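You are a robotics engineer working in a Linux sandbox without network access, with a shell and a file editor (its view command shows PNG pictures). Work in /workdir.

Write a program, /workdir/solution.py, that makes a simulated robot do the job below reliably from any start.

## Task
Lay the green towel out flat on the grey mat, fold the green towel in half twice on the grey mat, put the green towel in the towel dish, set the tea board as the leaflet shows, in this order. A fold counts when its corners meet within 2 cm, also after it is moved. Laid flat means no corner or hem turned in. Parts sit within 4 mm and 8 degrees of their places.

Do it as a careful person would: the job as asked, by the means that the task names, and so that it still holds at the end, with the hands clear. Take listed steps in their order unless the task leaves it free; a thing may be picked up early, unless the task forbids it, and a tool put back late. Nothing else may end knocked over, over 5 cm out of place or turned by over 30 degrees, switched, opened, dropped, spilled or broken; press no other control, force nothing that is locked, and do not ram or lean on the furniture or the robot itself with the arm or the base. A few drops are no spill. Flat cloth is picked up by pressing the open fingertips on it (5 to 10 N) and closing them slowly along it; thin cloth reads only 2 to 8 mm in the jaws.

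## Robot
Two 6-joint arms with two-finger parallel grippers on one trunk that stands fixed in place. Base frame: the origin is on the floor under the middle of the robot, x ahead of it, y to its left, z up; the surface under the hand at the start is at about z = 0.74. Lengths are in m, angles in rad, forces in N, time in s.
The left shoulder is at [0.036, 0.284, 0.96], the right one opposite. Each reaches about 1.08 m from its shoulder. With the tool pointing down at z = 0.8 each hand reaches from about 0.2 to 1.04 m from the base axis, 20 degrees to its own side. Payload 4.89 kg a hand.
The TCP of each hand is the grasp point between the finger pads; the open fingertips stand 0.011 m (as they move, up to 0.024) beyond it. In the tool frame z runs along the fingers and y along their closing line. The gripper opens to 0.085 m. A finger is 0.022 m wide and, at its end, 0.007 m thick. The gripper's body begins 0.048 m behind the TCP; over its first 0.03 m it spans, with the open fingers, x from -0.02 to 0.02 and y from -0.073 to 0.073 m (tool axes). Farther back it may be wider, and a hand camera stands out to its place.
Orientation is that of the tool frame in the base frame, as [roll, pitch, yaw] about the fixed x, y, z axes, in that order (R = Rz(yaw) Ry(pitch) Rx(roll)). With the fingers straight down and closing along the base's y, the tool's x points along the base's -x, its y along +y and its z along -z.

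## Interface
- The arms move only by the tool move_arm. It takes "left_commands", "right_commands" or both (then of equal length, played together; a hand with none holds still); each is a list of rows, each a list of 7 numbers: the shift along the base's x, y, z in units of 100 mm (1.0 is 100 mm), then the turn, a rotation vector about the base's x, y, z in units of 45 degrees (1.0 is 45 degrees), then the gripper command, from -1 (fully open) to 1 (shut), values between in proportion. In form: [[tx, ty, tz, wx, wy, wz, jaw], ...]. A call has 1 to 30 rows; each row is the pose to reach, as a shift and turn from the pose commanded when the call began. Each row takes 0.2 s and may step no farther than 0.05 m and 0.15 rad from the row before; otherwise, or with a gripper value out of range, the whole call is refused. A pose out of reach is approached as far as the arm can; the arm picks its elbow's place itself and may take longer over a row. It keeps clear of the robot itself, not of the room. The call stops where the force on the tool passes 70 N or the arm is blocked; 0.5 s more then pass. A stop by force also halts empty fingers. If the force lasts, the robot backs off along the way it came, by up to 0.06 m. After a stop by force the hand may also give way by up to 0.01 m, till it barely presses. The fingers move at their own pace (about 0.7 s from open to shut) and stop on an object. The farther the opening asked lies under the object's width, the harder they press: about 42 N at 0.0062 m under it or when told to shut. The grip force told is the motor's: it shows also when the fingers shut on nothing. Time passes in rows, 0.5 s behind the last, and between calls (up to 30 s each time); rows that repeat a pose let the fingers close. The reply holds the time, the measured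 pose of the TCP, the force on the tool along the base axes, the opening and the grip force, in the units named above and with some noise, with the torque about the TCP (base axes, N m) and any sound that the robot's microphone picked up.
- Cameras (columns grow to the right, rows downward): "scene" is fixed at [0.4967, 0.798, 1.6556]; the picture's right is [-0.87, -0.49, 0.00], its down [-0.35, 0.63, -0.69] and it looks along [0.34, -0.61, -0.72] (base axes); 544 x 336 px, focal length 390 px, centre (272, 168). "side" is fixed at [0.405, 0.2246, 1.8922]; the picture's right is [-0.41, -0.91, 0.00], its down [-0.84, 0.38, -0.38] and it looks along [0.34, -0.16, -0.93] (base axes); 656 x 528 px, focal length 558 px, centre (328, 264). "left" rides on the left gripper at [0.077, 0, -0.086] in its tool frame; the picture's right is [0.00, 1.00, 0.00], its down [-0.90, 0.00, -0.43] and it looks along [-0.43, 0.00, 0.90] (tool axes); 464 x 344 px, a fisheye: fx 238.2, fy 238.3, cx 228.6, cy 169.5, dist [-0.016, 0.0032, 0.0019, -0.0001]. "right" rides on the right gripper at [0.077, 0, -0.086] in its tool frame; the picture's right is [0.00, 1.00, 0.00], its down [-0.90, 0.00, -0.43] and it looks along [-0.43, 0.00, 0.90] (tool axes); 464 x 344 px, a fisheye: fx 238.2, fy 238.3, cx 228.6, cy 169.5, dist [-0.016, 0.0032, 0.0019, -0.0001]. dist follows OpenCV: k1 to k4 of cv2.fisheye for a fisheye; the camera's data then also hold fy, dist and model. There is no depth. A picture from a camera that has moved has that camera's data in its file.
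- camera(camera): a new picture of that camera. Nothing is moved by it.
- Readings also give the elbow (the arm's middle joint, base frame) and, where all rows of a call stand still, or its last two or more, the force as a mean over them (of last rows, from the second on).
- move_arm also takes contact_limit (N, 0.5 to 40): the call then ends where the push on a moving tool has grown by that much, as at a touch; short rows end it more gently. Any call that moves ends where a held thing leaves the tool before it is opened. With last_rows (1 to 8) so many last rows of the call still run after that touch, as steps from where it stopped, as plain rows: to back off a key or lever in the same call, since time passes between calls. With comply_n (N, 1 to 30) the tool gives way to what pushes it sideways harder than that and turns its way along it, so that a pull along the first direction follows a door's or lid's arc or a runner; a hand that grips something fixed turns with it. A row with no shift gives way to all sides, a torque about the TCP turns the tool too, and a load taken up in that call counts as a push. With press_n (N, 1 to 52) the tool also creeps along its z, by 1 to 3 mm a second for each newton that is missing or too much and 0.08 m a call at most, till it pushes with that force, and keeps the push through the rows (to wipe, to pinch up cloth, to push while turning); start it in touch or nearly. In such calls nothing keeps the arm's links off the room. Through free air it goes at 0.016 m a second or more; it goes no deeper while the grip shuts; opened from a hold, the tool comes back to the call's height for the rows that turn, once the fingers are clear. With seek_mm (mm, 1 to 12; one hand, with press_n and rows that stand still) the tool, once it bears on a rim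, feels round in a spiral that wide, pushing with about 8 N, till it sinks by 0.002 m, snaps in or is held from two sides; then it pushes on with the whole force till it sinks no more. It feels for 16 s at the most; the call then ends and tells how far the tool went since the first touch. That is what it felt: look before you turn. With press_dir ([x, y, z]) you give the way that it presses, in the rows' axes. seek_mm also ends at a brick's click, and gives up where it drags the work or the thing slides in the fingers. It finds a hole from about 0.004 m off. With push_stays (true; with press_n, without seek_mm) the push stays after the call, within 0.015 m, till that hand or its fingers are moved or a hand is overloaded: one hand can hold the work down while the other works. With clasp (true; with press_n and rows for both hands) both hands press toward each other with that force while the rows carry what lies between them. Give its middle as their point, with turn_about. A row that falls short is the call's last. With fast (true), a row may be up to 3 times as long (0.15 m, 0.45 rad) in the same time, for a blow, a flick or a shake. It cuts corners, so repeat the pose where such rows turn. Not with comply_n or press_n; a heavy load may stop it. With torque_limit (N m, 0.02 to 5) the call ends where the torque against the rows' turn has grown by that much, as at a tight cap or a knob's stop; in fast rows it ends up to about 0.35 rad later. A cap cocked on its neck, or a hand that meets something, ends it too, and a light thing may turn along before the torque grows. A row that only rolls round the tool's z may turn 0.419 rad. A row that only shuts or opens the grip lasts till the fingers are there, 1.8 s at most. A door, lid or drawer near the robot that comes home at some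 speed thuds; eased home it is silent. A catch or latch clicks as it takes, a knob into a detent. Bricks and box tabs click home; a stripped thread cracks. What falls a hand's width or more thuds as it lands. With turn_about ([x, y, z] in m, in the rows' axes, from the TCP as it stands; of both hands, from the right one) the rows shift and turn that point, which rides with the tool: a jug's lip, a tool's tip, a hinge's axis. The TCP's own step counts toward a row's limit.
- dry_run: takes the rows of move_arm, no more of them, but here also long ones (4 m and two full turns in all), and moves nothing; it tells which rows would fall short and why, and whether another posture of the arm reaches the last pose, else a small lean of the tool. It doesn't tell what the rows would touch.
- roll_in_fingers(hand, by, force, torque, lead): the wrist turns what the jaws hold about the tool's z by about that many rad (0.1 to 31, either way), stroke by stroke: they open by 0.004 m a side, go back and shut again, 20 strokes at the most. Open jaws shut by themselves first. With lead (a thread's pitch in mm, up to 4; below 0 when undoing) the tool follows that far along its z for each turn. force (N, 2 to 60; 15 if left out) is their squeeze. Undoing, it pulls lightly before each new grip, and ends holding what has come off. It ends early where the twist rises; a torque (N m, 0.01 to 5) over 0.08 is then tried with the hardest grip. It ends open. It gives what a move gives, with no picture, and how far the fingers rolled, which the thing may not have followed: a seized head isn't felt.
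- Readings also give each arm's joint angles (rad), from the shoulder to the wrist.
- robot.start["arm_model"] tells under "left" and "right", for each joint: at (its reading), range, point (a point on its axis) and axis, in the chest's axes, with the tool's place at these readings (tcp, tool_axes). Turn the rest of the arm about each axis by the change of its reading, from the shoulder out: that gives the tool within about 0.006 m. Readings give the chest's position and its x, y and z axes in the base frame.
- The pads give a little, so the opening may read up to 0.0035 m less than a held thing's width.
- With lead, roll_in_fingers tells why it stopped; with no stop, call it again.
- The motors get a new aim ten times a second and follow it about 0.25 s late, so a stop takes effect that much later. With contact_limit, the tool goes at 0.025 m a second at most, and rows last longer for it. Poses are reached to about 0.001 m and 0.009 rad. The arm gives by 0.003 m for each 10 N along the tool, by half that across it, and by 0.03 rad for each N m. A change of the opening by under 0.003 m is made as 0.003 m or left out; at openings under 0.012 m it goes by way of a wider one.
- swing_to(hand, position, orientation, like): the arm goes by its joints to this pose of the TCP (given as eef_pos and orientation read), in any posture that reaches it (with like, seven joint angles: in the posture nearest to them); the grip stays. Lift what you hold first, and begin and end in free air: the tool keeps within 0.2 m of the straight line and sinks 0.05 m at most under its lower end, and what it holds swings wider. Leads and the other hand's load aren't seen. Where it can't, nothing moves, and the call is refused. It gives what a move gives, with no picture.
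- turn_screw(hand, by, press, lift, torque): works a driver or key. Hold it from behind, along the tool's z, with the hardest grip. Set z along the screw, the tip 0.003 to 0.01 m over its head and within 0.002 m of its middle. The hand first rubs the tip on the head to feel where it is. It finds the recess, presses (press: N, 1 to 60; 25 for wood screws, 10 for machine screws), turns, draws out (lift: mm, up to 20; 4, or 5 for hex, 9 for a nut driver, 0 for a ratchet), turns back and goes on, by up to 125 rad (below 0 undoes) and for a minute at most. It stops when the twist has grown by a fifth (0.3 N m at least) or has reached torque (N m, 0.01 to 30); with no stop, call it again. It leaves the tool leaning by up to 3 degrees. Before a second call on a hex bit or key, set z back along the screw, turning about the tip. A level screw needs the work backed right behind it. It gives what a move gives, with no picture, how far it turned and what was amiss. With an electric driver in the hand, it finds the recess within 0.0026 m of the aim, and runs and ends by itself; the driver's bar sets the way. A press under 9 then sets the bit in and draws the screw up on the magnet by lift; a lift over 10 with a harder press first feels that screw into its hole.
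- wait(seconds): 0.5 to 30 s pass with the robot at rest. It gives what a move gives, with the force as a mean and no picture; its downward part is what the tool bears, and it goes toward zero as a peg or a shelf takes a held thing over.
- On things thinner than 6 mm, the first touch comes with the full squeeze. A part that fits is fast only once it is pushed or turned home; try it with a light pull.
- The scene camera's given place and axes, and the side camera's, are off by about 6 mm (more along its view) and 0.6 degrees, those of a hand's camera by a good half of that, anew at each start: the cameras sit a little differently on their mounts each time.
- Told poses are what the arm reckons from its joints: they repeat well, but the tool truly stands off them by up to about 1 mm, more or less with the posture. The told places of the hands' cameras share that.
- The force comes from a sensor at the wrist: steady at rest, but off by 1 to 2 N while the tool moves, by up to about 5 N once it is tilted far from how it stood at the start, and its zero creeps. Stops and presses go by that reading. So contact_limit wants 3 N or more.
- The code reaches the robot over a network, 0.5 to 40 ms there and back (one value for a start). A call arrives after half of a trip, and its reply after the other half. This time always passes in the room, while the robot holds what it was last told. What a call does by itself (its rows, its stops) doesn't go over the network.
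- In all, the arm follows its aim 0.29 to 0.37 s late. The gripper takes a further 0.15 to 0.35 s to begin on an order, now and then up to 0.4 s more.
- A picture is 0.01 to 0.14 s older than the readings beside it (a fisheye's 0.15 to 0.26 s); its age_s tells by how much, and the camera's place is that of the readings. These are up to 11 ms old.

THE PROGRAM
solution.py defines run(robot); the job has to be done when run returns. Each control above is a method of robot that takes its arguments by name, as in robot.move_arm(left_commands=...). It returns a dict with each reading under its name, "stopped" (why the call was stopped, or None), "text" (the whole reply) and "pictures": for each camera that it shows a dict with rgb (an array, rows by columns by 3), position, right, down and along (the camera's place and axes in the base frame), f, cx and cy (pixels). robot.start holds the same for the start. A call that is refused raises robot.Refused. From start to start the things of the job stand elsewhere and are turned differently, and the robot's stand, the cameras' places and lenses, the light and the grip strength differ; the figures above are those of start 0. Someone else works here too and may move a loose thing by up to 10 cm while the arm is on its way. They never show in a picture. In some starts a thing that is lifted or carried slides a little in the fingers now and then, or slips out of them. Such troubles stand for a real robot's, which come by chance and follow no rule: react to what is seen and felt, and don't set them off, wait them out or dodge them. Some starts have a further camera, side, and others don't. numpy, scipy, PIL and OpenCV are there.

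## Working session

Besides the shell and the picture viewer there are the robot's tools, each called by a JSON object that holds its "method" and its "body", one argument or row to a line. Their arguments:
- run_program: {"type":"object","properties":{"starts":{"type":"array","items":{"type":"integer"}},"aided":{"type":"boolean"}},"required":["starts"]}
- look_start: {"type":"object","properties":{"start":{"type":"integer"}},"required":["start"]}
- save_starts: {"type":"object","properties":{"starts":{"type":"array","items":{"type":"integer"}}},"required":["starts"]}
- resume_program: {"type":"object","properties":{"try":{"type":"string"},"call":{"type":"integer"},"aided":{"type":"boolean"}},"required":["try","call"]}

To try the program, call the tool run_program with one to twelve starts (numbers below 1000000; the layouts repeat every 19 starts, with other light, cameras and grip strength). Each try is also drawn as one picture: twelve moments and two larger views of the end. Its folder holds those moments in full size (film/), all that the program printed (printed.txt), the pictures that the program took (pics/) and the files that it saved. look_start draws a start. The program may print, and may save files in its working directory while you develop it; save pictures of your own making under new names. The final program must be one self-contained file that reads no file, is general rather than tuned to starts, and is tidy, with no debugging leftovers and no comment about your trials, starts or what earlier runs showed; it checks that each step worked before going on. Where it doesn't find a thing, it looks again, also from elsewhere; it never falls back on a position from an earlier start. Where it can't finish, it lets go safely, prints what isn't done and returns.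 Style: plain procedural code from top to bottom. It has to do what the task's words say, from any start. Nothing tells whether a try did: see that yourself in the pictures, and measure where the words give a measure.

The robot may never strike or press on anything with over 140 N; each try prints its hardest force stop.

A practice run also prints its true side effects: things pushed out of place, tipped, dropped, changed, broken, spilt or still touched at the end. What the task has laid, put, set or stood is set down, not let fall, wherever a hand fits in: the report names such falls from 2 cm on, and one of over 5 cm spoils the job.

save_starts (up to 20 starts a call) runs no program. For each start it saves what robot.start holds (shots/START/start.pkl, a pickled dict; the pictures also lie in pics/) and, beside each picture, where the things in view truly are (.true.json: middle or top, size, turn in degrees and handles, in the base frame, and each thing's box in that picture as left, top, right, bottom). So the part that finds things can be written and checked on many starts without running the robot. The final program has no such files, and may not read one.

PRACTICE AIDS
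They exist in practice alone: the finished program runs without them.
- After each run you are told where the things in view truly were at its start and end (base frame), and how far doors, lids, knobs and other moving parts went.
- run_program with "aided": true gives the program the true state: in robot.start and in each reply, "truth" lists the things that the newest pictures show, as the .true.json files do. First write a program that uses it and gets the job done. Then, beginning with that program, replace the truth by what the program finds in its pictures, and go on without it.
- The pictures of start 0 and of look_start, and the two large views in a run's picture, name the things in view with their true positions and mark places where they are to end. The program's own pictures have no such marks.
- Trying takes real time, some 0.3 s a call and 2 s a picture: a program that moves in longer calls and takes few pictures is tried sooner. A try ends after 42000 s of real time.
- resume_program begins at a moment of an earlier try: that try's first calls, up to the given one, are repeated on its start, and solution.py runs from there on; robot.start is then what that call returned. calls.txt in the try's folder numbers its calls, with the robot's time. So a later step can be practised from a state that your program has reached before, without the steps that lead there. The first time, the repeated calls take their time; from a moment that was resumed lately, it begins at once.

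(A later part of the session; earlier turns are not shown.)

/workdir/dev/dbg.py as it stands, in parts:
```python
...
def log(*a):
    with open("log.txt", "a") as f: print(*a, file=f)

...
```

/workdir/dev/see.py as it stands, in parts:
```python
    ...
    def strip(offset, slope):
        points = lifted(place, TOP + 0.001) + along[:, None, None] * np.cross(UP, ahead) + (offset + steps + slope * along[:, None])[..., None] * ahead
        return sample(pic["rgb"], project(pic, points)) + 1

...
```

{"method": "run_program", "body": {
  "starts": [133,135,136,137,141,143,144,114,128,83,92,150],
  "aided": true
}}

```text
start 133: the program ran to its end; ended at 1325 s after 672 calls; force stops 0; side effects: none; picture: runs/088_start133/film.png
truly, at the start (base frame, m): green towel middle [0.973, -0.197, 0.758], its own corners [[0.983, -0.15, 0.741], [1.053, -0.249, 0.766], [0.984, -0.303, 0.741], [0.864, -0.089, 0.741]], 32% lying open; grey mat top [0.81, 0.37, 0.741], turned -90.0 degrees; towel dish top [0.885, 0.027, 0.744], turned -90.0 degrees; tea board middle [0.643, 0.024, 0.75], turned 92.0 degrees; clay teapot middle [0.761, -0.162, 0.766], turned -94.0 degrees; tea strainer middle [0.716, -0.289, 0.759], turned -172.0 degrees; teapot lid middle [0.779, -0.257, 0.756], turned -94.0 degrees; tasting cup middle [0.653, -0.111, 0.757], turned 87.0 degrees; tasting cup middle [0.642, -0.185, 0.757], turned -84.0 degrees; tasting cup middle [0.64, -0.26, 0.757], turned -64.0 degrees; leaflet middle [0.57, -0.447, 0.873], turned 0.0 degrees; brown sugar jar middle [0.605, -0.605, 0.807], turned 0.0 degrees
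truly, at the end (base frame, m): green towel middle [0.838, 0.473, 0.755], its own corners [[0.864, 0.548, 0.742], [0.663, 0.547, 0.754], [0.93, 0.549, 0.742], [0.924, 0.351, 0.742]], 38% lying open; grey mat top [0.81, 0.37, 0.741], turned -90.0 degrees; towel dish top [0.885, 0.025, 0.744], turned -91.0 degrees; tea board middle [0.643, 0.024, 0.75], turned 92.0 degrees; clay teapot middle [0.761, -0.162, 0.766], turned -94.0 degrees; tea strainer middle [0.716, -0.289, 0.759], turned -172.0 degrees; teapot lid middle [0.779, -0.257, 0.756], turned -94.0 degrees; tasting cup middle [0.653, -0.111, 0.757], turned 87.0 degrees; tasting cup middle [0.642, -0.185, 0.757], turned -84.0 degrees; tasting cup middle [0.64, -0.26, 0.757], turned -64.0 degrees; towel dish middle [0.885, 0.025, 0.75], turned -91.0 degrees
once, attempt 1: DONE
once, attempt 1: DONE
once, attempt 1: DONE
once, attempt 1: the towel's free corner could not be pinched

start 135: the program ran to its end; ended at 1470 s after 760 calls; force stops 0; side effects: tea cloth is still touched; picture: runs/088_start135/film.png
truly, at the start (base frame, m): green towel middle [0.919, -0.218, 0.76], its own corners [[0.963, -0.148, 0.741], [0.989, -0.276, 0.741], [0.889, -0.207, 0.781], [0.885, -0.114, 0.741]], 26% lying open; grey mat top [0.81, 0.37, 0.741], turned -90.0 degrees; towel dish top [0.885, 0.027, 0.744], turned -90.0 degrees; tea board middle [0.671, 0.03, 0.75], turned -100.0 degrees; clay teapot middle [0.712, -0.158, 0.766], turned -95.0 degrees; tea strainer middle [0.71, -0.261, 0.759], turned -91.0 degrees; teapot lid middle [0.784, -0.267, 0.756], turned -69.0 degrees; tasting cup middle [0.636, -0.12, 0.757], turned -82.0 degrees; tasting cup middle [0.63, -0.193, 0.757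], turned 175.0 degrees; tasting cup middle [0.616, -0.28, 0.757], turned -101.0 degrees; leaflet middle [0.57, -0.447, 0.873], turned 0.0 degrees; towel dish middle [0.885, 0.027, 0.75], turned -90.0 degrees
truly, at the end (base frame, m): green towel middle [0.616, 0.323, 0.737], its own corners [[0.56, 0.495, 0.723], [0.544, 0.22, 0.721], [0.675, 0.14, 0.741], [0.794, 0.43, 0.742]], 68% lying open; grey mat top [0.81, 0.37, 0.741], turned -90.0 degrees; towel dish top [0.885, 0.027, 0.744], turned -90.0 degrees; tea board middle [0.671, 0.03, 0.75], turned -100.0 degrees; clay teapot middle [0.712, -0.158, 0.766], turned -95.0 degrees; tea strainer middle [0.71, -0.261, 0.759], turned -91.0 degrees; teapot lid middle [0.784, -0.267, 0.756], turned -69.0 degrees; tasting cup middle [0.636, -0.12, 0.757], turned -82.0 degrees; tasting cup middle [0.63, -0.193, 0.757], turned 175.0 degrees; tasting cup middle [0.616, -0.28, 0.757], turned -101.0 degrees; towel dish middle [0.885, 0.027, 0.75], turned -90.0 degrees
once, attempt 1: the loose corners of the folded towel do not meet
once, attempt 1: DONE
once, attempt 1: the corners of the folded towel do not meet
once, attempt 1: the towel did not come down spread out

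start 136: the program ran to its end; ended at 1581 s after 811 calls; force stops 0; side effects: none; picture: runs/088_start136/film.png
truly, at the start (base frame, m): green towel middle [0.945, -0.203, 0.764], its own corners [[0.981, -0.145, 0.762], [1.006, -0.266, 0.741], [0.917, -0.206, 0.796], [0.934, -0.113, 0.741]], 25% lying open; grey mat top [0.81, 0.37, 0.741], turned -90.0 degrees; towel dish top [0.885, 0.027, 0.744], turned -90.0 degrees; tea board middle [0.668, 0.039, 0.75], turned -86.0 degrees; clay teapot middle [0.71, -0.15, 0.766], turned -102.0 degrees; tea strainer middle [0.72, -0.275, 0.759], turned 125.0 degrees; teapot lid middle [0.804, -0.28, 0.756], turned -96.0 degrees; tasting cup middle [0.625, -0.101, 0.757], turned -92.0 degrees; tasting cup middle [0.619, -0.171, 0.757], turned -87.0 degrees; tasting cup middle [0.635, -0.269, 0.757], turned -79.0 degrees; leaflet middle [0.57, -0.447, 0.873], turned 0.0 degrees; brown sugar jar middle [0.605, -0.605, 0.807], turned 0.0 degrees
truly, at the end (base frame, m): green towel middle [0.891, 0.03, 0.75], its own corners [[0.834, 0.112, 0.754], [0.83, 0.113, 0.75], [0.828, 0.122, 0.749], [0.836, 0.122, 0.745]], 25% lying open; grey mat top [0.81, 0.37, 0.741], turned -90.0 degrees; towel dish top [0.885, 0.027, 0.744], turned -90.0 degrees; tea board middle [0.668, 0.039, 0.75], turned -86.0 degrees; clay teapot middle [0.71, -0.15, 0.766], turned -102.0 degrees; tea strainer middle [0.72, -0.275, 0.759], turned 125.0 degrees; teapot lid middle [0.804, -0.28, 0.756], turned -96.0 degrees; tasting cup middle [0.625, -0.101, 0.757], turned -92.0 degrees; tasting cup middle [0.619, -0.171, 0.757], turned -87.0 degrees; tasting cup middle [0.635, -0.269, 0.757], turned -79.0 degrees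; towel dish middle [0.885, 0.027, 0.75], turned -90.0 degrees; leaflet middle [1.149, -0.102, 0.873], turned -88.0 degrees; leaflet middle [0.57, -0.447, 0.873], turned 0.0 degrees
once, attempt 1: DONE
once, attempt 1: DONE
once, attempt 1: the towel does not lie flat on the mat
once, attempt 1: DONE

start 137: the program ran to its end; ended at 1600 s after 810 calls; force stops 0; side effects: none; picture: runs/088_start137/film.png
truly, at the start (base frame, m): green towel middle [0.939, -0.208, 0.761], its own corners [[0.978, -0.146, 0.741], [1.016, -0.274, 0.741], [0.872, -0.194, 0.767], [0.874, -0.117, 0.741]], 26% lying open; grey mat top [0.81, 0.37, 0.741], turned -90.0 degrees; towel dish top [0.885, 0.027, 0.744], turned -90.0 degrees; tea board middle [0.676, 0.118, 0.751], turned -179.0 degrees; clay teapot middle [0.705, -0.164, 0.766], turned -89.0 degrees; tea strainer middle [0.696, -0.267, 0.759], turned -53.0 degrees; teapot lid middle [0.778, -0.276, 0.756], turned -174.0 degrees; tasting cup middle [0.666, -0.066, 0.757], turned -114.0 degrees; tasting cup middle [0.618, -0.192, 0.757], turned -73.0 degrees; tasting cup middle [0.617, -0.295, 0.757], turned -126.0 degrees; leaflet middle [0.57, -0.447, 0.873], turned 0.0 degrees; brown sugar jar middle [0.605, -0.605, 0.807], turned 0.0 degrees
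truly, at the end (base frame, m): green towel middle [0.893, 0.026, 0.751], its own corners [[0.846, 0.114, 0.761], [0.849, 0.12, 0.761], [0.856, 0.123, 0.765], [0.854, 0.116, 0.745]], 25% lying open; grey mat top [0.81, 0.37, 0.741], turned -90.0 degrees; towel dish top [0.883, 0.021, 0.744], turned -92.0 degrees; tea board middle [0.676, 0.118, 0.751], turned -179.0 degrees; clay teapot middle [0.705, -0.164, 0.766], turned -89.0 degrees; tea strainer middle [0.696, -0.267, 0.759], turned -53.0 degrees; teapot lid middle [0.778, -0.276, 0.756], turned -174.0 degrees; tasting cup middle [0.666, -0.066, 0.757], turned -114.0 degrees; tasting cup middle [0.618, -0.192, 0.757], turned -73.0 degrees; tasting cup middle [0.617, -0.295, 0.757], turned -126.0 degrees; towel dish middle [0.883, 0.021, 0.75], turned -92.0 degrees; leaflet middle [1.196, -0.021, 0.873], turned -92.0 degrees; leaflet middle [0.57, -0.447, 0.873], turned 0.0 degrees
once, attempt 1: DONE
once, attempt 1: DONE
once, attempt 1: DONE
once, attempt 1: the towel does not lie inside the dish

start 141: the program ran to its end; ended at 1130 s after 553 calls; force stops 0; side effects: none; picture: runs/088_start141/film.png
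truly, at the start (base frame, m): green towel middle [0.936, -0.315, 0.76], its own corners [[0.974, -0.25, 0.741], [1.013, -0.382, 0.741], [0.925, -0.318, 0.785], [0.909, -0.203, 0.742]], 25% lying open; grey mat top [0.81, 0.27, 0.741], turned -90.0 degrees; towel dish top [0.885, -0.073, 0.744], turned -90.0 degrees; tea board middle [0.652, -0.04, 0.75], turned 97.0 degrees; clay teapot middle [0.702, -0.227, 0.766], turned -98.0 degrees; tea strainer middle [0.684, -0.373, 0.759], turned -75.0 degrees; teapot lid middle [0.79, -0.361, 0.756], turned -102.0 degrees; tasting cup middle [0.613, -0.197, 0.757], turned 180.0 degrees; tasting cup middle [0.611, -0.284, 0.757], turned 61.0 degrees; tasting cup middle [0.617, -0.378, 0.757], turned -81.0 degrees; leaflet middle [0.57, -0.546, 0.873], turned 0.0 degrees; red staff t-shirt middle [0.786, 0.594, 0.786], its own corners (two of the hem, then the upper outer ends) [[0.829, 0.692, 0.742], [0.811, 0.66, 0.741], [0.747, 0.69, 0.77], [0.761, 0.69, 0.744]], the middle of its top edge [0.764, 0.535, 0.818], 12% lying open
truly, at the end (base frame, m): green towel middle [0.676, 0.136, 0.752], its own corners [[0.631, 0.129, 0.742], [0.639, 0.25, 0.742], [0.622, 0.246, 0.742], [0.568, 0.09, 0.746]], 32% lying open; grey mat top [0.81, 0.27, 0.741], turned -90.0 degrees; towel dish top [0.885, -0.073, 0.744], turned -90.0 degrees; tea board middle [0.652, -0.04, 0.75], turned 97.0 degrees; clay teapot middle [0.702, -0.227, 0.766], turned -98.0 degrees; tea strainer middle [0.684, -0.373, 0.759], turned -75.0 degrees; teapot lid middle [0.79, -0.361, 0.756], turned -102.0 degrees; tasting cup middle [0.613, -0.197, 0.757], turned 180.0 degrees; tasting cup middle [0.611, -0.284, 0.757], turned 61.0 degrees; tasting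 cup middle [0.617, -0.378, 0.757], turned -81.0 degrees; towel dish middle [0.885, -0.073, 0.75], turned -90.0 degrees; leaflet middle [0.57, -0.546, 0.873], turned 0.0 degrees
once, attempt 1: the towel did not come down spread out
once, attempt 1: the corners of the folded towel do not meet
once, attempt 1: the towel slipped out of the fingers
once, attempt 1: the corners of the folded towel do not meet

start 143: the program ran to its end; ended at 1344 s after 662 calls; force stops 0; side effects: none; picture: runs/088_start143/film.png
truly, at the start (base frame, m): green towel middle [0.951, -0.22, 0.761], its own corners [[0.994, -0.16, 0.757], [1.011, -0.279, 0.741], [0.875, -0.205, 0.746], [0.92, -0.127, 0.741]], 22% lying open; grey mat top [0.81, 0.37, 0.741], turned -90.0 degrees; towel dish top [0.885, 0.027, 0.744], turned -90.0 degrees; tea board middle [0.676, 0.023, 0.75], turned -94.0 degrees; clay teapot middle [0.729, -0.165, 0.766], turned -84.0 degrees; tea strainer middle [0.711, -0.275, 0.759], turned -11.0 degrees; teapot lid middle [0.777, -0.262, 0.756], turned 84.0 degrees; tasting cup middle [0.642, -0.123, 0.757], turned -104.0 degrees; tasting cup middle [0.603, -0.197, 0.757], turned 97.0 degrees; tasting cup middle [0.634, -0.263, 0.757], turned -91.0 degrees; leaflet middle [0.57, -0.447, 0.873], turned 0.0 degrees; brown sugar jar middle [0.605, -0.605, 0.807], turned 0.0 degrees; towel dish middle [0.885, 0.027, 0.75], turned -90.0 degrees
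truly, at the end (base frame, m): green towel middle [0.694, 0.256, 0.746], its own corners [[0.615, 0.332, 0.742], [0.625, 0.319, 0.757], [0.619, 0.318, 0.757], [0.629, 0.334, 0.742]], 27% lying open; grey mat top [0.81, 0.37, 0.741], turned -90.0 degrees; towel dish top [0.885, 0.025, 0.744], turned -91.0 degrees; tea board middle [0.676, 0.023, 0.75], turned -94.0 degrees; clay teapot middle [0.729, -0.165, 0.766], turned -84.0 degrees; tea strainer middle [0.711, -0.275, 0.759], turned -11.0 degrees; teapot lid middle [0.777, -0.262, 0.756], turned 84.0 degrees; tasting cup middle [0.642, -0.123, 0.757], turned -104.0 degrees; tasting cup middle [0.603, -0.197, 0.757], turned 97.0 degrees; tasting cup middle [0.634, -0.263, 0.757], turned -91.0 degrees; towel dish middle [0.885, 0.025, 0.75], turned -91.0 degrees; red staff t-shirt middle [0.787, 0.693, 0.786], its own corners (two of the hem, then the upper outer ends) [[0.829, 0.792, 0.742], [0.811, 0.76, 0.741], [0.747, 0.79, 0.77], [0.761, 0.79, 0.744]], the middle of its top edge [0.765, 0.635, 0.818], 12% lying open; leaflet middle [0.57, -0.447, 0.873], turned 0.0 degrees
once, attempt 1: DONE
once, attempt 1: the towel did not come down spread out
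once, attempt 1: DONE
once, attempt 1: the loose corners of the folded towel do not meet

start 144: the program ran to its end; ended at 1706 s after 871 calls; force stops 0; side effects: none; picture: runs/088_start144/film.png
truly, at the start (base frame, m): green towel middle [0.939, -0.206, 0.759], its own corners [[0.977, -0.138, 0.741], [1.004, -0.266, 0.741], [0.918, -0.182, 0.778], [0.899, -0.108, 0.741]], 24% lying open; grey mat top [0.81, 0.37, 0.741], turned -90.0 degrees; towel dish top [0.885, 0.027, 0.744], turned -90.0 degrees; tea board middle [0.679, 0.022, 0.75], turned -91.0 degrees; clay teapot middle [0.704, -0.154, 0.766], turned 91.0 degrees; tea strainer middle [0.732, -0.251, 0.759], turned 156.0 degrees; teapot lid middle [0.808, -0.271, 0.756], turned -81.0 degrees; tasting cup middle [0.618, -0.108, 0.757], turned -95.0 degrees; tasting cup middle [0.605, -0.182, 0.757], turned 79.0 degrees; tasting cup middle [0.62, -0.256, 0.757], turned 82.0 degrees; leaflet middle [0.57, -0.446, 0.873], turned 0.0 degrees; brown sugar jar middle [0.605, -0.605, 0.807], turned 0.0 degrees; pump collar middle [0.495, -0.63, 0.755], turned 0.0 degrees
truly, at the end (base frame, m): green towel middle [0.885, 0.033, 0.749], its own corners [[0.821, 0.111, 0.753], [0.816, 0.112, 0.748], [0.818, 0.12, 0.748], [0.827, 0.122, 0.749]], 26% lying open; grey mat top [0.81, 0.37, 0.741], turned -90.0 degrees; towel dish top [0.884, 0.025, 0.744], turned -90.0 degrees; tea board middle [0.679, 0.022, 0.75], turned -91.0 degrees; clay teapot middle [0.704, -0.154, 0.766], turned 91.0 degrees; tea strainer middle [0.732, -0.251, 0.759], turned 156.0 degrees; teapot lid middle [0.808, -0.271, 0.756], turned -81.0 degrees; tasting cup middle [0.618, -0.108, 0.757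], turned -95.0 degrees; tasting cup middle [0.605, -0.182, 0.757], turned 79.0 degrees; tasting cup middle [0.62, -0.256, 0.757], turned 82.0 degrees; towel dish middle [0.884, 0.025, 0.75], turned -90.0 degrees; leaflet middle [1.156, -0.078, 0.873], turned -80.0 degrees; leaflet middle [0.57, -0.446, 0.873], turned 0.0 degrees
once, attempt 1: the corners of the folded towel do not meet
once, attempt 1: DONE
once, attempt 1: the towel does not lie flat on the mat
once, attempt 1: DONE

start 114: the program ran to its end; ended at 1458 s after 747 calls; force stops 0; side effects: none; picture: runs/088_start114/film.png
truly, at the start (base frame, m): green towel middle [0.973, -0.197, 0.758], its own corners [[0.983, -0.15, 0.741], [1.054, -0.248, 0.766], [0.984, -0.303, 0.741], [0.864, -0.089, 0.741]], 32% lying open; grey mat top [0.81, 0.37, 0.741], turned -90.0 degrees; towel dish top [0.885, 0.027, 0.744], turned -90.0 degrees; tea board middle [0.643, 0.024, 0.75], turned 92.0 degrees; clay teapot middle [0.761, -0.162, 0.766], turned -94.0 degrees; tea strainer middle [0.717, -0.288, 0.759], turned -172.0 degrees; teapot lid middle [0.779, -0.257, 0.756], turned -94.0 degrees; tasting cup middle [0.653, -0.111, 0.757], turned 88.0 degrees; tasting cup middle [0.642, -0.184, 0.757], turned -84.0 degrees; tasting cup middle [0.64, -0.259, 0.757], turned -64.0 degrees; leaflet middle [0.57, -0.446, 0.873], turned 0.0 degrees; brown sugar jar middle [0.605, -0.605, 0.807], turned 0.0 degrees
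truly, at the end (base frame, m): green towel middle [0.885, 0.031, 0.748], its own corners [[0.825, 0.112, 0.752], [0.819, 0.112, 0.749], [0.817, 0.12, 0.748], [0.827, 0.122, 0.747]], 27% lying open; grey mat top [0.81, 0.37, 0.741], turned -90.0 degrees; towel dish top [0.885, 0.025, 0.744], turned -91.0 degrees; tea board middle [0.643, 0.024, 0.75], turned 92.0 degrees; clay teapot middle [0.761, -0.162, 0.766], turned -94.0 degrees; tea strainer middle [0.717, -0.288, 0.759], turned -172.0 degrees; teapot lid middle [0.779, -0.257, 0.756], turned -94.0 degrees; tasting cup middle [0.653, -0.111, 0.757], turned 88.0 degrees; tasting cup middle [0.642, -0.184, 0.757], turned -84.0 degrees; tasting cup middle [0.64, -0.259, 0.757], turned -64.0 degrees; towel dish middle [0.885, 0.025, 0.75], turned -91.0 degrees; leaflet middle [1.139, 0.001, 0.873], turned -90.0 degrees; leaflet middle [0.57, -0.446, 0.873], turned 0.0 degrees
once, attempt 1: the corners of the folded towel do not meet
once, attempt 1: DONE
once, attempt 1: the corners of the folded towel do not meet
once, attempt 1: DONE

start 128: the program ran to its end; ended at 1254 s after 672 calls; force stops 0; side effects: none; picture: runs/088_start128/film.png
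truly, at the start (base frame, m): green towel middle [0.929, -0.216, 0.761], its own corners [[0.987, -0.157, 0.741], [1.016, -0.286, 0.741], [0.912, -0.205, 0.788], [0.885, -0.114, 0.741]], 26% lying open; grey mat top [0.81, 0.37, 0.741], turned -90.0 degrees; towel dish top [0.885, 0.027, 0.744], turned -90.0 degrees; tea board middle [0.675, 0.047, 0.75], turned -90.0 degrees; clay teapot middle [0.729, -0.132, 0.766], turned -97.0 degrees; tea strainer middle [0.72, -0.251, 0.759], turned 19.0 degrees; teapot lid middle [0.786, -0.284, 0.756], turned -87.0 degrees; tasting cup middle [0.613, -0.095, 0.757], turned 24.0 degrees; tasting cup middle [0.618, -0.188, 0.757], turned -99.0 degrees; tasting cup middle [0.624, -0.257, 0.757], turned -91.0 degrees; leaflet middle [0.57, -0.447, 0.873], turned 0.0 degrees; towel dish middle [0.885, 0.027, 0.75], turned -90.0 degrees; brown sugar jar middle [0.605, -0.605, 0.807], turned 0.0 degrees
truly, at the end (base frame, m): green towel middle [0.796, 0.322, 0.744], its own corners [[0.94, 0.488, 0.742], [0.896, 0.244, 0.749], [0.653, 0.161, 0.745], [0.636, 0.452, 0.751]], 91% lying open; grey mat top [0.81, 0.37, 0.741], turned -90.0 degrees; towel dish top [0.885, 0.027, 0.744], turned -90.0 degrees; tea board middle [0.675, 0.047, 0.75], turned -90.0 degrees; clay teapot middle [0.729, -0.132, 0.766], turned -97.0 degrees; tea strainer middle [0.72, -0.251, 0.759], turned 19.0 degrees; teapot lid middle [0.786, -0.284, 0.756], turned -87.0 degrees; tasting cup middle [0.613, -0.095, 0.757], turned 24.0 degrees; tasting cup middle [0.618, -0.188, 0.757], turned -99.0 degrees; tasting cup middle [0.624, -0.257, 0.757], turned -91.0 degrees; towel dish middle [0.885, 0.027, 0.75], turned -90.0 degrees; leaflet middle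 [0.57, -0.447, 0.873], turned 0.0 degrees
once, attempt 1: DONE
once, attempt 1: the towel does not lie flat on the mat
once, attempt 1: the towel does not lie flat on the mat
once, attempt 1: the towel does not lie flat on the mat

start 83: the program ran to its end; ended at 929 s after 477 calls; force stops 0; side effects: tea cloth is still touched; picture: runs/088_start83/film.png
truly, at the start (base frame, m): green towel middle [0.939, -0.115, 0.761], its own corners [[0.97, -0.043, 0.741], [1.022, -0.169, 0.741], [0.902, -0.136, 0.789], [0.889, -0.007, 0.741]], 31% lying open; grey mat top [0.81, 0.47, 0.741], turned -90.0 degrees; towel dish top [0.885, 0.127, 0.744], turned -90.0 degrees; tea board middle [0.656, 0.155, 0.75], turned -98.0 degrees; clay teapot middle [0.738, -0.051, 0.766], turned -70.0 degrees; tea strainer middle [0.709, -0.165, 0.759], turned -95.0 degrees; teapot lid middle [0.771, -0.174, 0.756], turned -93.0 degrees; tasting cup middle [0.645, 0.01, 0.757], turned -102.0 degrees; tasting cup middle [0.617, -0.105, 0.757], turned 25.0 degrees; tasting cup middle [0.64, -0.188, 0.757], turned 108.0 degrees; leaflet middle [0.57, -0.347, 0.873], turned 0.0 degrees
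truly, at the end (base frame, m): green towel middle [0.719, 0.324, 1.318], its own corners [[0.755, 0.322, 1.318], [0.708, 0.322, 1.366], [0.663, 0.393, 1.216], [0.764, 0.304, 1.213]], 11% lying open; grey mat top [0.81, 0.47, 0.741], turned -90.0 degrees; towel dish top [0.885, 0.127, 0.744], turned -90.0 degrees; tea board middle [0.656, 0.155, 0.75], turned -98.0 degrees; clay teapot middle [0.738, -0.051, 0.766], turned -70.0 degrees; tea strainer middle [0.709, -0.165, 0.759], turned -95.0 degrees; teapot lid middle [0.771, -0.174, 0.756], turned -93.0 degrees; tasting cup middle [0.645, 0.01, 0.757], turned -102.0 degrees; tasting cup middle [0.617, -0.105, 0.757], turned 25.0 degrees; tasting cup middle [0.64, -0.188, 0.757], turned 108.0 degrees
once, attempt 1: DONE
once, attempt 1: the corners of the folded towel do not meet
once, attempt 1: the towel fell
once, attempt 1: no corner of the hanging towel could be caught

start 92: the program ran to its end; ended at 1376 s after 704 calls; force stops 0; side effects: none; picture: runs/088_start92/film.png
truly, at the start (base frame, m): green towel middle [0.944, -0.288, 0.76], its own corners [[0.99, -0.205, 0.741], [1.004, -0.342, 0.744], [0.908, -0.29, 0.789], [0.9, -0.186, 0.741]], 29% lying open; grey mat top [0.81, 0.32, 0.741], turned -90.0 degrees; towel dish top [0.885, -0.023, 0.744], turned -90.0 degrees; tea board middle [0.688, 0.002, 0.75], turned -93.0 degrees; clay teapot middle [0.716, -0.183, 0.766], turned -94.0 degrees; tea strainer middle [0.699, -0.319, 0.759], turned -74.0 degrees; teapot lid middle [0.81, -0.329, 0.756], turned -80.0 degrees; tasting cup middle [0.637, -0.153, 0.757], turned -106.0 degrees; tasting cup middle [0.618, -0.231, 0.757], turned 135.0 degrees; tasting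 cup middle [0.626, -0.334, 0.757], turned -95.0 degrees; leaflet middle [0.57, -0.496, 0.873], turned 0.0 degrees; brown sugar jar middle [0.605, -0.655, 0.807], turned 0.0 degrees
truly, at the end (base frame, m): green towel middle [0.698, 0.294, 0.745], its own corners [[0.763, 0.451, 0.742], [0.772, 0.137, 0.743], [0.77, 0.137, 0.742], [0.735, 0.446, 0.742]], 49% lying open; grey mat top [0.81, 0.32, 0.741], turned -90.0 degrees; towel dish top [0.885, -0.023, 0.744], turned -90.0 degrees; tea board middle [0.688, 0.002, 0.75], turned -93.0 degrees; clay teapot middle [0.716, -0.183, 0.766], turned -94.0 degrees; tea strainer middle [0.699, -0.319, 0.759], turned -74.0 degrees; teapot lid middle [0.81, -0.329, 0.756], turned -80.0 degrees; tasting cup middle [0.637, -0.153, 0.757], turned -106.0 degrees; tasting cup middle [0.618, -0.231, 0.757], turned 135.0 degrees; tasting cup middle [0.626, -0.334, 0.757], turned -95.0 degrees; towel dish middle [0.885, -0.023, 0.75], turned -90.0 degrees; leaflet middle [0.57, -0.496, 0.873], turned 0.0 degrees
once, attempt 1: DONE
once, attempt 1: DONE
once, attempt 1: the towel did not come down spread out
once, attempt 1: the corners of the folded towel do not meet

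start 150: the program ran to its end; ended at 1586 s after 842 calls; force stops 0; side effects: none; picture: runs/088_start150/film.png
truly, at the start (base frame, m): green towel middle [0.95, -0.163, 0.761], its own corners [[0.982, -0.097, 0.741], [1.016, -0.218, 0.741], [0.928, -0.16, 0.787], [0.908, -0.069, 0.741]], 25% lying open; grey mat top [0.81, 0.42, 0.741], turned -90.0 degrees; towel dish top [0.885, 0.077, 0.744], turned -90.0 degrees; tea board middle [0.666, 0.088, 0.75], turned 103.0 degrees; clay teapot middle [0.715, -0.099, 0.766], turned -86.0 degrees; tea strainer middle [0.709, -0.228, 0.759], turned -94.0 degrees; teapot lid middle [0.779, -0.194, 0.756], turned -94.0 degrees; tasting cup middle [0.625, -0.068, 0.757], turned -83.0 degrees; tasting cup middle [0.637, -0.159, 0.757], turned -106.0 degrees; tasting cup middle [0.576, -0.243, 0.757], turned 130.0 degrees; leaflet middle [0.57, -0.397, 0.873], turned 0.0 degrees; brown sugar jar middle [0.605, -0.555, 0.807], turned 0.0 degrees; syrup stand middle [0.77, -0.6, 0.764], turned 0.0 degrees; pump collar middle [0.495, -0.58, 0.755], turned 0.0 degrees; honey jar middle [0.935, -0.555, 0.807], turned 0.0 degrees
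truly, at the end (base frame, m): green towel middle [0.884, 0.077, 0.75], its own corners [[0.824, 0.166, 0.749], [0.827, 0.161, 0.75], [0.825, 0.16, 0.745], [0.823, 0.168, 0.747]], 26% lying open; grey mat top [0.81, 0.42, 0.741], turned -90.0 degrees; towel dish top [0.885, 0.074, 0.744], turned -91.0 degrees; tea board middle [0.666, 0.088, 0.75], turned 103.0 degrees; clay teapot middle [0.715, -0.099, 0.766], turned -86.0 degrees; tea strainer middle [0.709, -0.228, 0.759], turned -94.0 degrees; teapot lid middle [0.779, -0.194, 0.756], turned -94.0 degrees; tasting cup middle [0.625, -0.068, 0.757], turned -83.0 degrees; tasting cup middle [0.637, -0.159, 0.757], turned -106.0 degrees; tasting cup middle [0.576, -0.243, 0.757], turned 130.0 degrees; towel dish middle [0.885, 0.074, 0.75], turned -91.0 degrees; leaflet middle [1.188, -0.013, 0.873], turned -95.0 degrees; leaflet middle [0.57, -0.397, 0.873], turned 0.0 degrees
once, attempt 1: DONE
once, attempt 1: DONE
once, attempt 1: the corners of the folded towel do not meet
once, attempt 1: DONE
```

```bash
cd /workdir && cat > /tmp/a4.py <<'E'
import sys,glob,re,ast,numpy as np
def parse(runs):
  rows=[]
  for run in runs:
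    for d in sorted(glob.glob(f'/workdir/runs/{run}_start*')):
      cur=None; n=0
      for l in open(d+'/log.txt'):
        if cur is None: cur=dict(s=d.split('start')[1],d=d,k=n,v=0,w=[],bare=[],sp=[],F=[],strokes=0,c={},o=None,pic={}); rows.append(cur); n+=1
        if l.startswith('ATTEMPT'): cur['v']=l.split()[3]
        m=re.match(r'\s+towel (\w+) open (\S+) own (\[\[.*\]\]).* k(\d+)',l)
        if m:
            c=np.array(ast.literal_eval(m[3]))*1000
            if m[1] in('walk','smooth'): cur['o']=[int(np.argmax(c@v)) for v in ([1,-1,0],[-1,-1,0],[-1,1,0],[1,1,0])]; cur['open']=m[2]
            if cur['o']: cur['c'].setdefault(m[1],[]).append(c[cur['o']])
            cur['pic'].setdefault(m[1],[]).append(int(m[4]))
        if 'hem end' in l: cur['bare'].append(round(float(l.split()[6])*1000) if float(l.split()[8])>3.5 else 0)
        if l.startswith('RESULT') and 'hem' in cur['c']: cur['w'].append([round(float(x)*1000,1) for x in re.findall(r'[\d.]+',l)])
        if l.startswith('FOLDED'): cur['F'].append([round(float(x)*1000) for x in re.findall(r'[\d.]+',l)[:3]])
        if 'splay left' in l: cur['sp'].append([round(float(x)) for x in re.findall(r'-?[\d.]+',l)])
        if '   stroke' in l: cur['strokes']+=1
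        if l.startswith('TROUBLE'): cur['t']=l[8:60].strip().replace('the ','').replace('of folded towel ',''); cur=None
  return [r for r in rows if r['pic']]
sp=lambda c:np.linalg.norm(c[:,None]-c,axis=-1).max()
f=lambda v:' '.join('%3.0f'%x for x in v)
if __name__=='__main__':
  rows=parse(sys.argv[1:])
  for r in sorted(rows,key=lambda r:('staggered' not in r['c'],r['v'])):
    c=r['c']; o='%3s:%d v%s s%d %s'%(r['s'],r['k'],r['v'],r['strokes'],r.get('open','')[:4])
    for n in('one','staggered'):
        if n in c: a=c[n][0]; o+=' |'+f([a[0,0]-a[1,0],a[0,1]-a[1,1],a[3,0]-a[2,0],a[2,1]-a[3,1]])
    if r['bare']: o+=' %s %s'%(str(r['bare'][1:]).replace(' ',''),str(r['w'][:1]).replace(' ',''))
    if 'two' in c: a=c['two'][0]; o+=' x'+f(a[:,0]-a[:,0].min())+' y'+f(a[:,1].max()-a[:,1])+' ='+'/'.join('%.0f'%sp(c[n][-1]) for n in('two','cornermat','dish','cornerdish') if n in c)
    print(o,r.get('t','')[:22])
E
python3 /tmp/a4.py 088
```

```text
133:0 v0 s0 1.0 |  2   0   3   1 | -7   5  -3   6 [4,7,10,6] [[3.2,2.6]] x  9   0   0   7 y  5   0   3  10 =17/14 DONE
133:2 v0 s0 1.0 |  1   0   2   0 |-10   6  -2   7 [4,9,7] [[2.9,1.9]] x  5   0   0   1 y 10   0   1  18 =19/20/11/11 DONE
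135:1 v0 s1 1.0 |  2   5   2  -3 | -6   9  -2   1 [5,9,5] [[4.2,2.3]] x 11   0   2   8 y  1   0   3   7 =11/11 DONE
136:0 v0 s0 1.0 | -1   4   4  -3 |-11   5  -2   2 [12,6] [[3.2,2.3]] x  7   2   1   0 y 11   0  12  20 =20/12 DONE
137:0 v0 s1 0.99 |  0   2   2  -3 | -5   7  -2   1 [9,5] [[4.1,2.7]] x 14   1   0   3 y  4   0   5   9 =15/15 DONE
137:2 v0 s1 0.98 |  1   2   1  -2 | -6   8  -7   2 [12,7] [[3.2,1.9]] x 16   3   0   3 y  5   0   5  12 =16/16/19/13 DONE
141:1 v0 s2 1.0 |  4   0   1  -1 | -9   5  -5   3 [10,6] [[2.9,6.8]] x  1   0   0   0 y 13   2   0  25 =25 corners do not meet
141:3 v0 s0 0.99 | -3   9   1  -5 |-10  12  -1  -1 [12,5] [[2.1,2.1]] x 71  63   0  54 y  0 121 160   4 =175 corners do not meet
143:0 v0 s0 1.0 |  2   3   2   0 |  0   6  -7   1 [7,9,4] [[3.2,3.2]] x 13   0   0   8 y  0   4   5   6 =14/14 DONE
143:2 v0 s2 0.98 |  0   8  15  -3 | -6  14  11   4 [4,8,9,4] [[4.1,2.3]] x  8   0   1   3 y  4   0  11   8 =15/15/20/15 DONE
144:0 v0 s1 1.0 |  2   3   2  -5 | -1   4  -1  -1 [8,3] [[1.9,2.5]] x 77   0  13  64 y  0 176 119  10 =192 corners do not meet
150:0 v0 s0 1.0 |  1   2   2  -3 | -4   6  -4   1 [12,6] [[3.2,2.4]] x 13   3   0   3 y  5   0   2   3 =14/14 DONE
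150:2 v0 s1 1.0 |  0   3   1  -3 | -6   6  -3   1 [10,4] [[2.4,2.8]] x  8   2   0   1 y  6   0  10  21 =21 corners do not meet
 83:1 v0 s1 0.99 |  2   4  -5  -2 | -6  12 -16   1 [7,10,7] [[3.1,2.5]] x 35  13  16   0 y  0   3   6  48 =62 corners do not meet
 92:0 v0 s0 1.0 |  1   3   1  -4 | -2   6  -2   0 [7,11,6] [[4.2,1.9]] x 14   1   0   4 y  0   4   5   4 =15/15 DONE
114:1 v1 s0 1.0 |  1   8   2  19 | -4  11   0   8 [11,6] [[2.4,2.4]] x  5   0   3   0 y  7   0   2  16 =16/18 DONE
114:3 v1 s4 1.0 |  1   5   1  -4 | -8   7 -10  -4 [9,5] [[3.6,2.8]] x 15   0   0   4 y  2   0   6  13 =17/15/12/13 DONE
128:0 v1 s2 1.0 |  1   1   2  -1 | -9   1  -9  -2 [9,5] [[2.9,1.9]] x 12   4   0   3 y  5   0  10  15 =17/12 DONE
133:1 v1 s0 1.0 |  4  -3  -2   0 |-10  -6  -6   2 [6,8,6] [[3.2,2.6]] x  7   1   0   2 y  4   0   1  14 =16/10 DONE
135:0 v1 s0 0.98 | 11   6   2  -5 |  0   5  -9  -6 [9,5] [[4.2,2.7]] x 15   3   0   5 y  2   0   5  12 =23/23 loose corners do not m
135:2 v1 s2 0.99 | 10   6  -1  -3 | -4   5  -9  -3 [7,9,5] [[3.4,2.7]] x 73   6   0  69 y  0 201 184  11 =212 corners do not meet
136:1 v1 s3 1.0 | -2  10   5  -5 |-12   7  -3  -4 [9,5] [[3.6,2.9]] x 13   0   0   2 y 27   0  14  13 =30/35 DONE
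136:3 v1 s0 0.97 |  0   8   1  -6 | -7  10  -7  -4 [13,6] [[2.9,2.3]] x 10   0   2   3 y  4   0   7  11 =13/11/14/14 DONE
137:1 v1 s2 0.99 |  2   3   2  -2 | -8   3  -6  -2 [10,6] [[4.3,2.4]] x  8   2   1   0 y  1   1   0   1 =11/11 DONE
137:3 v1 s0 0.99 |  2   3   3  -4 | -7   4  -6  -4 [11,7] [[3.5,2.4]] x  6   4   0   0 y 17   0   7  15 =17/17/21 towel does not lie ins
143:3 v1 s0 0.98 |  2   8  10 -12 | -8   6   6 -18 [8,3] [[3.5,2.9]] x 14   0  10   4 y  0   2  15  16 =24/24 loose corners do not m
144:1 v1 s2 0.99 |  3   3   2  -3 | -6   2  -7  -4 [9,5] [[3.7,2.5]] x 17   2   0   6 y  2   0   9  11 =18/16 DONE
144:3 v1 s5 1.0 |  1   3   2  -3 | -7   4  -5  -2 [9,4] [[3.1,2.8]] x 15   2   0   4 y  0   0   6   7 =16/16/16/15 DONE
150:1 v1 s0 0.98 |  0   4   0  -4 | -8   5  -7  -4 [9,6] [[0.0,4.0]] x  9   3   0   0 y  5   1   0  18 =18/21 DONE
150:3 v1 s2 0.99 | -2   0   1   3 |-12   1  -7   2 [11,7] [[4.0,2.0]] x  3   0   0   0 y 16   0   1  15 =17/18/9/9 DONE
 83:0 v1 s0 0.97 |  2   0   4  -3 |-10   3  -9  -5 [6,10,8] [[3.1,3.1]] x  7   4   4   0 y 10   0   8  16 =16/10 DONE
 92:1 v1 s0 1.0 |  3   4   0  -1 | -6   3  -8  -1 [9,4] [[3.0,7.6]] x 17   4   0   5 y  5   0   0   6 =18/18 DONE
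114:0 v0 s0 0.99 |  3  -5  -2   7 corners do not meet
114:2 v0 s1 0.99 |  2   6   1  -2 corners do not meet
128:1 v0 s2 0.98 towel does not lie fla
128:3 v0 s1 0.91 towel does not lie fla
135:3 v0 s0  towel did not come dow
136:2 v0 s4 0.99 towel does not lie fla
144:2 v0 s3 0.87 towel does not lie fla
 83:3 v0 s0  no corner of hanging t
 92:2 v0 s0  towel did not come dow
128:2 v1 s4 0.98 towel does not lie fla
133:3 v1 s0  towel's free corner co
141:0 v1 s0  towel did not come dow
141:2 v1 s0  towel slipped out of f
143:1 v1 s0  towel did not come dow
 83:2 v1 s0  towel fell
 92:3 v1 s11 0.93 |  2   0  28  -5 corners do not meet
```

```bash
cd /workdir && for d in runs/088_*; do echo -n "$(basename $d) $(grep -o 'wall=[0-9]*' $d/log.txt | tail -1) $(stat -c %y $d/film.png | cut -c12-16); "; done; echo; ls -la --time-style=full-iso solution.py | cut -c30-70; cat dev/att.py | head -30; cat dev/off.py | head -40
```

```text
088_start114 wall=3457 00:00; 088_start128 wall=2987 00:00; 088_start133 wall=3171 00:00; 088_start135 wall=3686 00:00; 088_start136 wall=3714 00:00; 088_start137 wall=3683 00:00; 088_start141 wall=3189 00:00; 088_start143 wall=3294 00:00; 088_start144 wall=3921 00:00; 088_start150 wall=3755 00:00; 088_start83 wall=2323 00:00; 088_start92 wall=3212 00:00; 
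7 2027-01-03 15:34:35.971282760 +0000 sol
"""att.py RUN START:ATTEMPT ... -- names : one row per attempt, last picture of each name (name^ = first)"""
exec(open('/workdir/dev/off.py').read())
import re
def attempts(run,s):
    out=[[]]; prev=False
    for l in open(f'/workdir/runs/{run}_start{s}/log.txt'):
        m=re.search(r' k(\d+)$',l)
        if m: out[-1].append(int(m[1]))
        if l.startswith('TROUBLE') and out[-1]: out.append([])
    fs={int(re.search(r'/k(\d+)_',f)[1]):f for f in glob.glob(f'/workdir/runs/{run}_start{s}/k*.pkl')}
    return [[fs[k] for k in a] for a in out]
if __name__=='__main__':
    run=sys.argv[1]; i=sys.argv.index('--'); rows=[]; W=int(min(300,1560/(len(sys.argv)-i-1)))
    for sa in sys.argv[2:i]:
        s,a=map(int,sa.split(':')); fs=attempts(run,s)[a-1]; row=[]; my=MY[s%19]
        for n in sys.argv[i+1:]:
            c=[f for f in fs if f.endswith('_'+n.rstrip('^')+'.pkl')]
            if not c: row.append(np.zeros((W,W,3),np.uint8)); continue
            p=L(c[0 if n[-1]=='^' else -1]); q=dict(p); q['rgb']=marked(p)[...,::-1]; n=n.rstrip('^')
            if n in('triangle','spread','walk','one','staggered','two'): im=topview(q,.52,1.0,my-.27,my+.21,.0016)
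            elif n=='dish': im=topview(q,.745,1.025,my-.483,my-.203,.0009,.752)
            elif n in('hang','missed'): im=crop(p)
            else: im=marked(p)[:,60:404]
            row.append(cv2.resize(np.clip(255*(im/255.)**.75,0,255).astype(np.uint8),(W,W),interpolation=cv2.INTER_AREA))
        r=np.hstack(row); cv2.putText(r,sa,(3,15),0,.5,(0,255,255),1); rows.append(r)
    cv2.imwrite('/workdir/v/a.png',np.vstack(rows))
import sys, pickle, glob, json
sys.path.insert(0,'/workdir'); sys.path.insert(0,'/workdir/dev')
from lib import *
from montage import montage
class FR: pass
def load_start(i):
    r=FR(); r.start=pickle.load(open(f'/workdir/shots/{i}/start.pkl','rb')); begin(r); return r.start
def tri(obs):
    A=np.zeros((3,3)); b=np.zeros(3)
    for pic,uv in obs:
        d=rays(pic,uv); M=np.eye(3)-np.outer(d,d); A+=M; b+=M@pic['position']
    return np.linalg.solve(A,b)
def L(f): return pickle.load(open(f,'rb'))
def bgr(p): return np.ascontiguousarray(p['rgb'][...,::-1])
def T(p,name): return [t for t in (p.get('truth') or []) if t['name']==name]
def topview(p,x0,x1,y0,y1,res=0.001,z=0.742):
    X,Y=np.meshgrid(np.arange(x1,x0,-res),np.arange(y1,y0,-res),indexing='ij')
    uv=project(p,np.stack([X,Y,np.full_like(X,z)],-1)).astype(np.float32)
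    return cv2.remap(bgr(p),uv[...,0],uv[...,1],cv2.INTER_CUBIC)
def marked(p):
    im=bgr(p).copy()
    for t in T(p,'green towel'):
        for c in t['own_corners']: cv2.circle(im,tuple(project(p,c).astype(int)),4,(0,0,255),1)
    return im
def top(p,my,res=0.001):
    q=dict(p); q['rgb']=marked(p)[...,::-1]
    return topview(q,0.56,1.08,my-0.26,my+0.26,res)
MY={i:0.37 for i in range(19)}; MY.update({6:.27,8:.27,7:.47,12:.47,9:.42,17:.42,16:.32})
log=lambda *a:print(*a)
exec(open('/workdir/dev/see.py').read())
def show(p,my,res=0.0014,half=0.28,z=0.742,cx=0.81):
    """top view (x up, y left) with outline, vertices (yellow) and true corners (red)"""
    im=topview(p,cx-half,cx+half,my-half,my+half,res,z)
    px=lambda q:(int(round((my+half-q[1])/res)),int(round((cx+half-q[0])/res)))
    try:
        rim=outline(p,(cx,my),z)
        for v in vertices(rim):
            cv2.circle(im,px(v['p']),2,(0,255,255),-1); cv2.putText(im,'%d'%np.degrees(v['angle']),px(v['p']+[.005,-.005,0]),0,0.35,(0,255,255),1)
        cv2.putText(im,'%.3f'%(cv2.contourArea(rim.astype(np.float32))/0.09),(3,im.shape[0]-6),0,0.5,(255,255,255),1)
    except Exception as e: print(e)
```

```bash
cd /workdir && sed -i "s/'walk','one'/'walk','smooth','one'/" dev/att.py && rm -f v/a.png && python3 dev/att.py 088 135:4 92:3 141:1 143:2 133:4 144:3 128:4 92:4 -- triangle^ sheet laid spread walk smooth
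```

```text
(no output)
```

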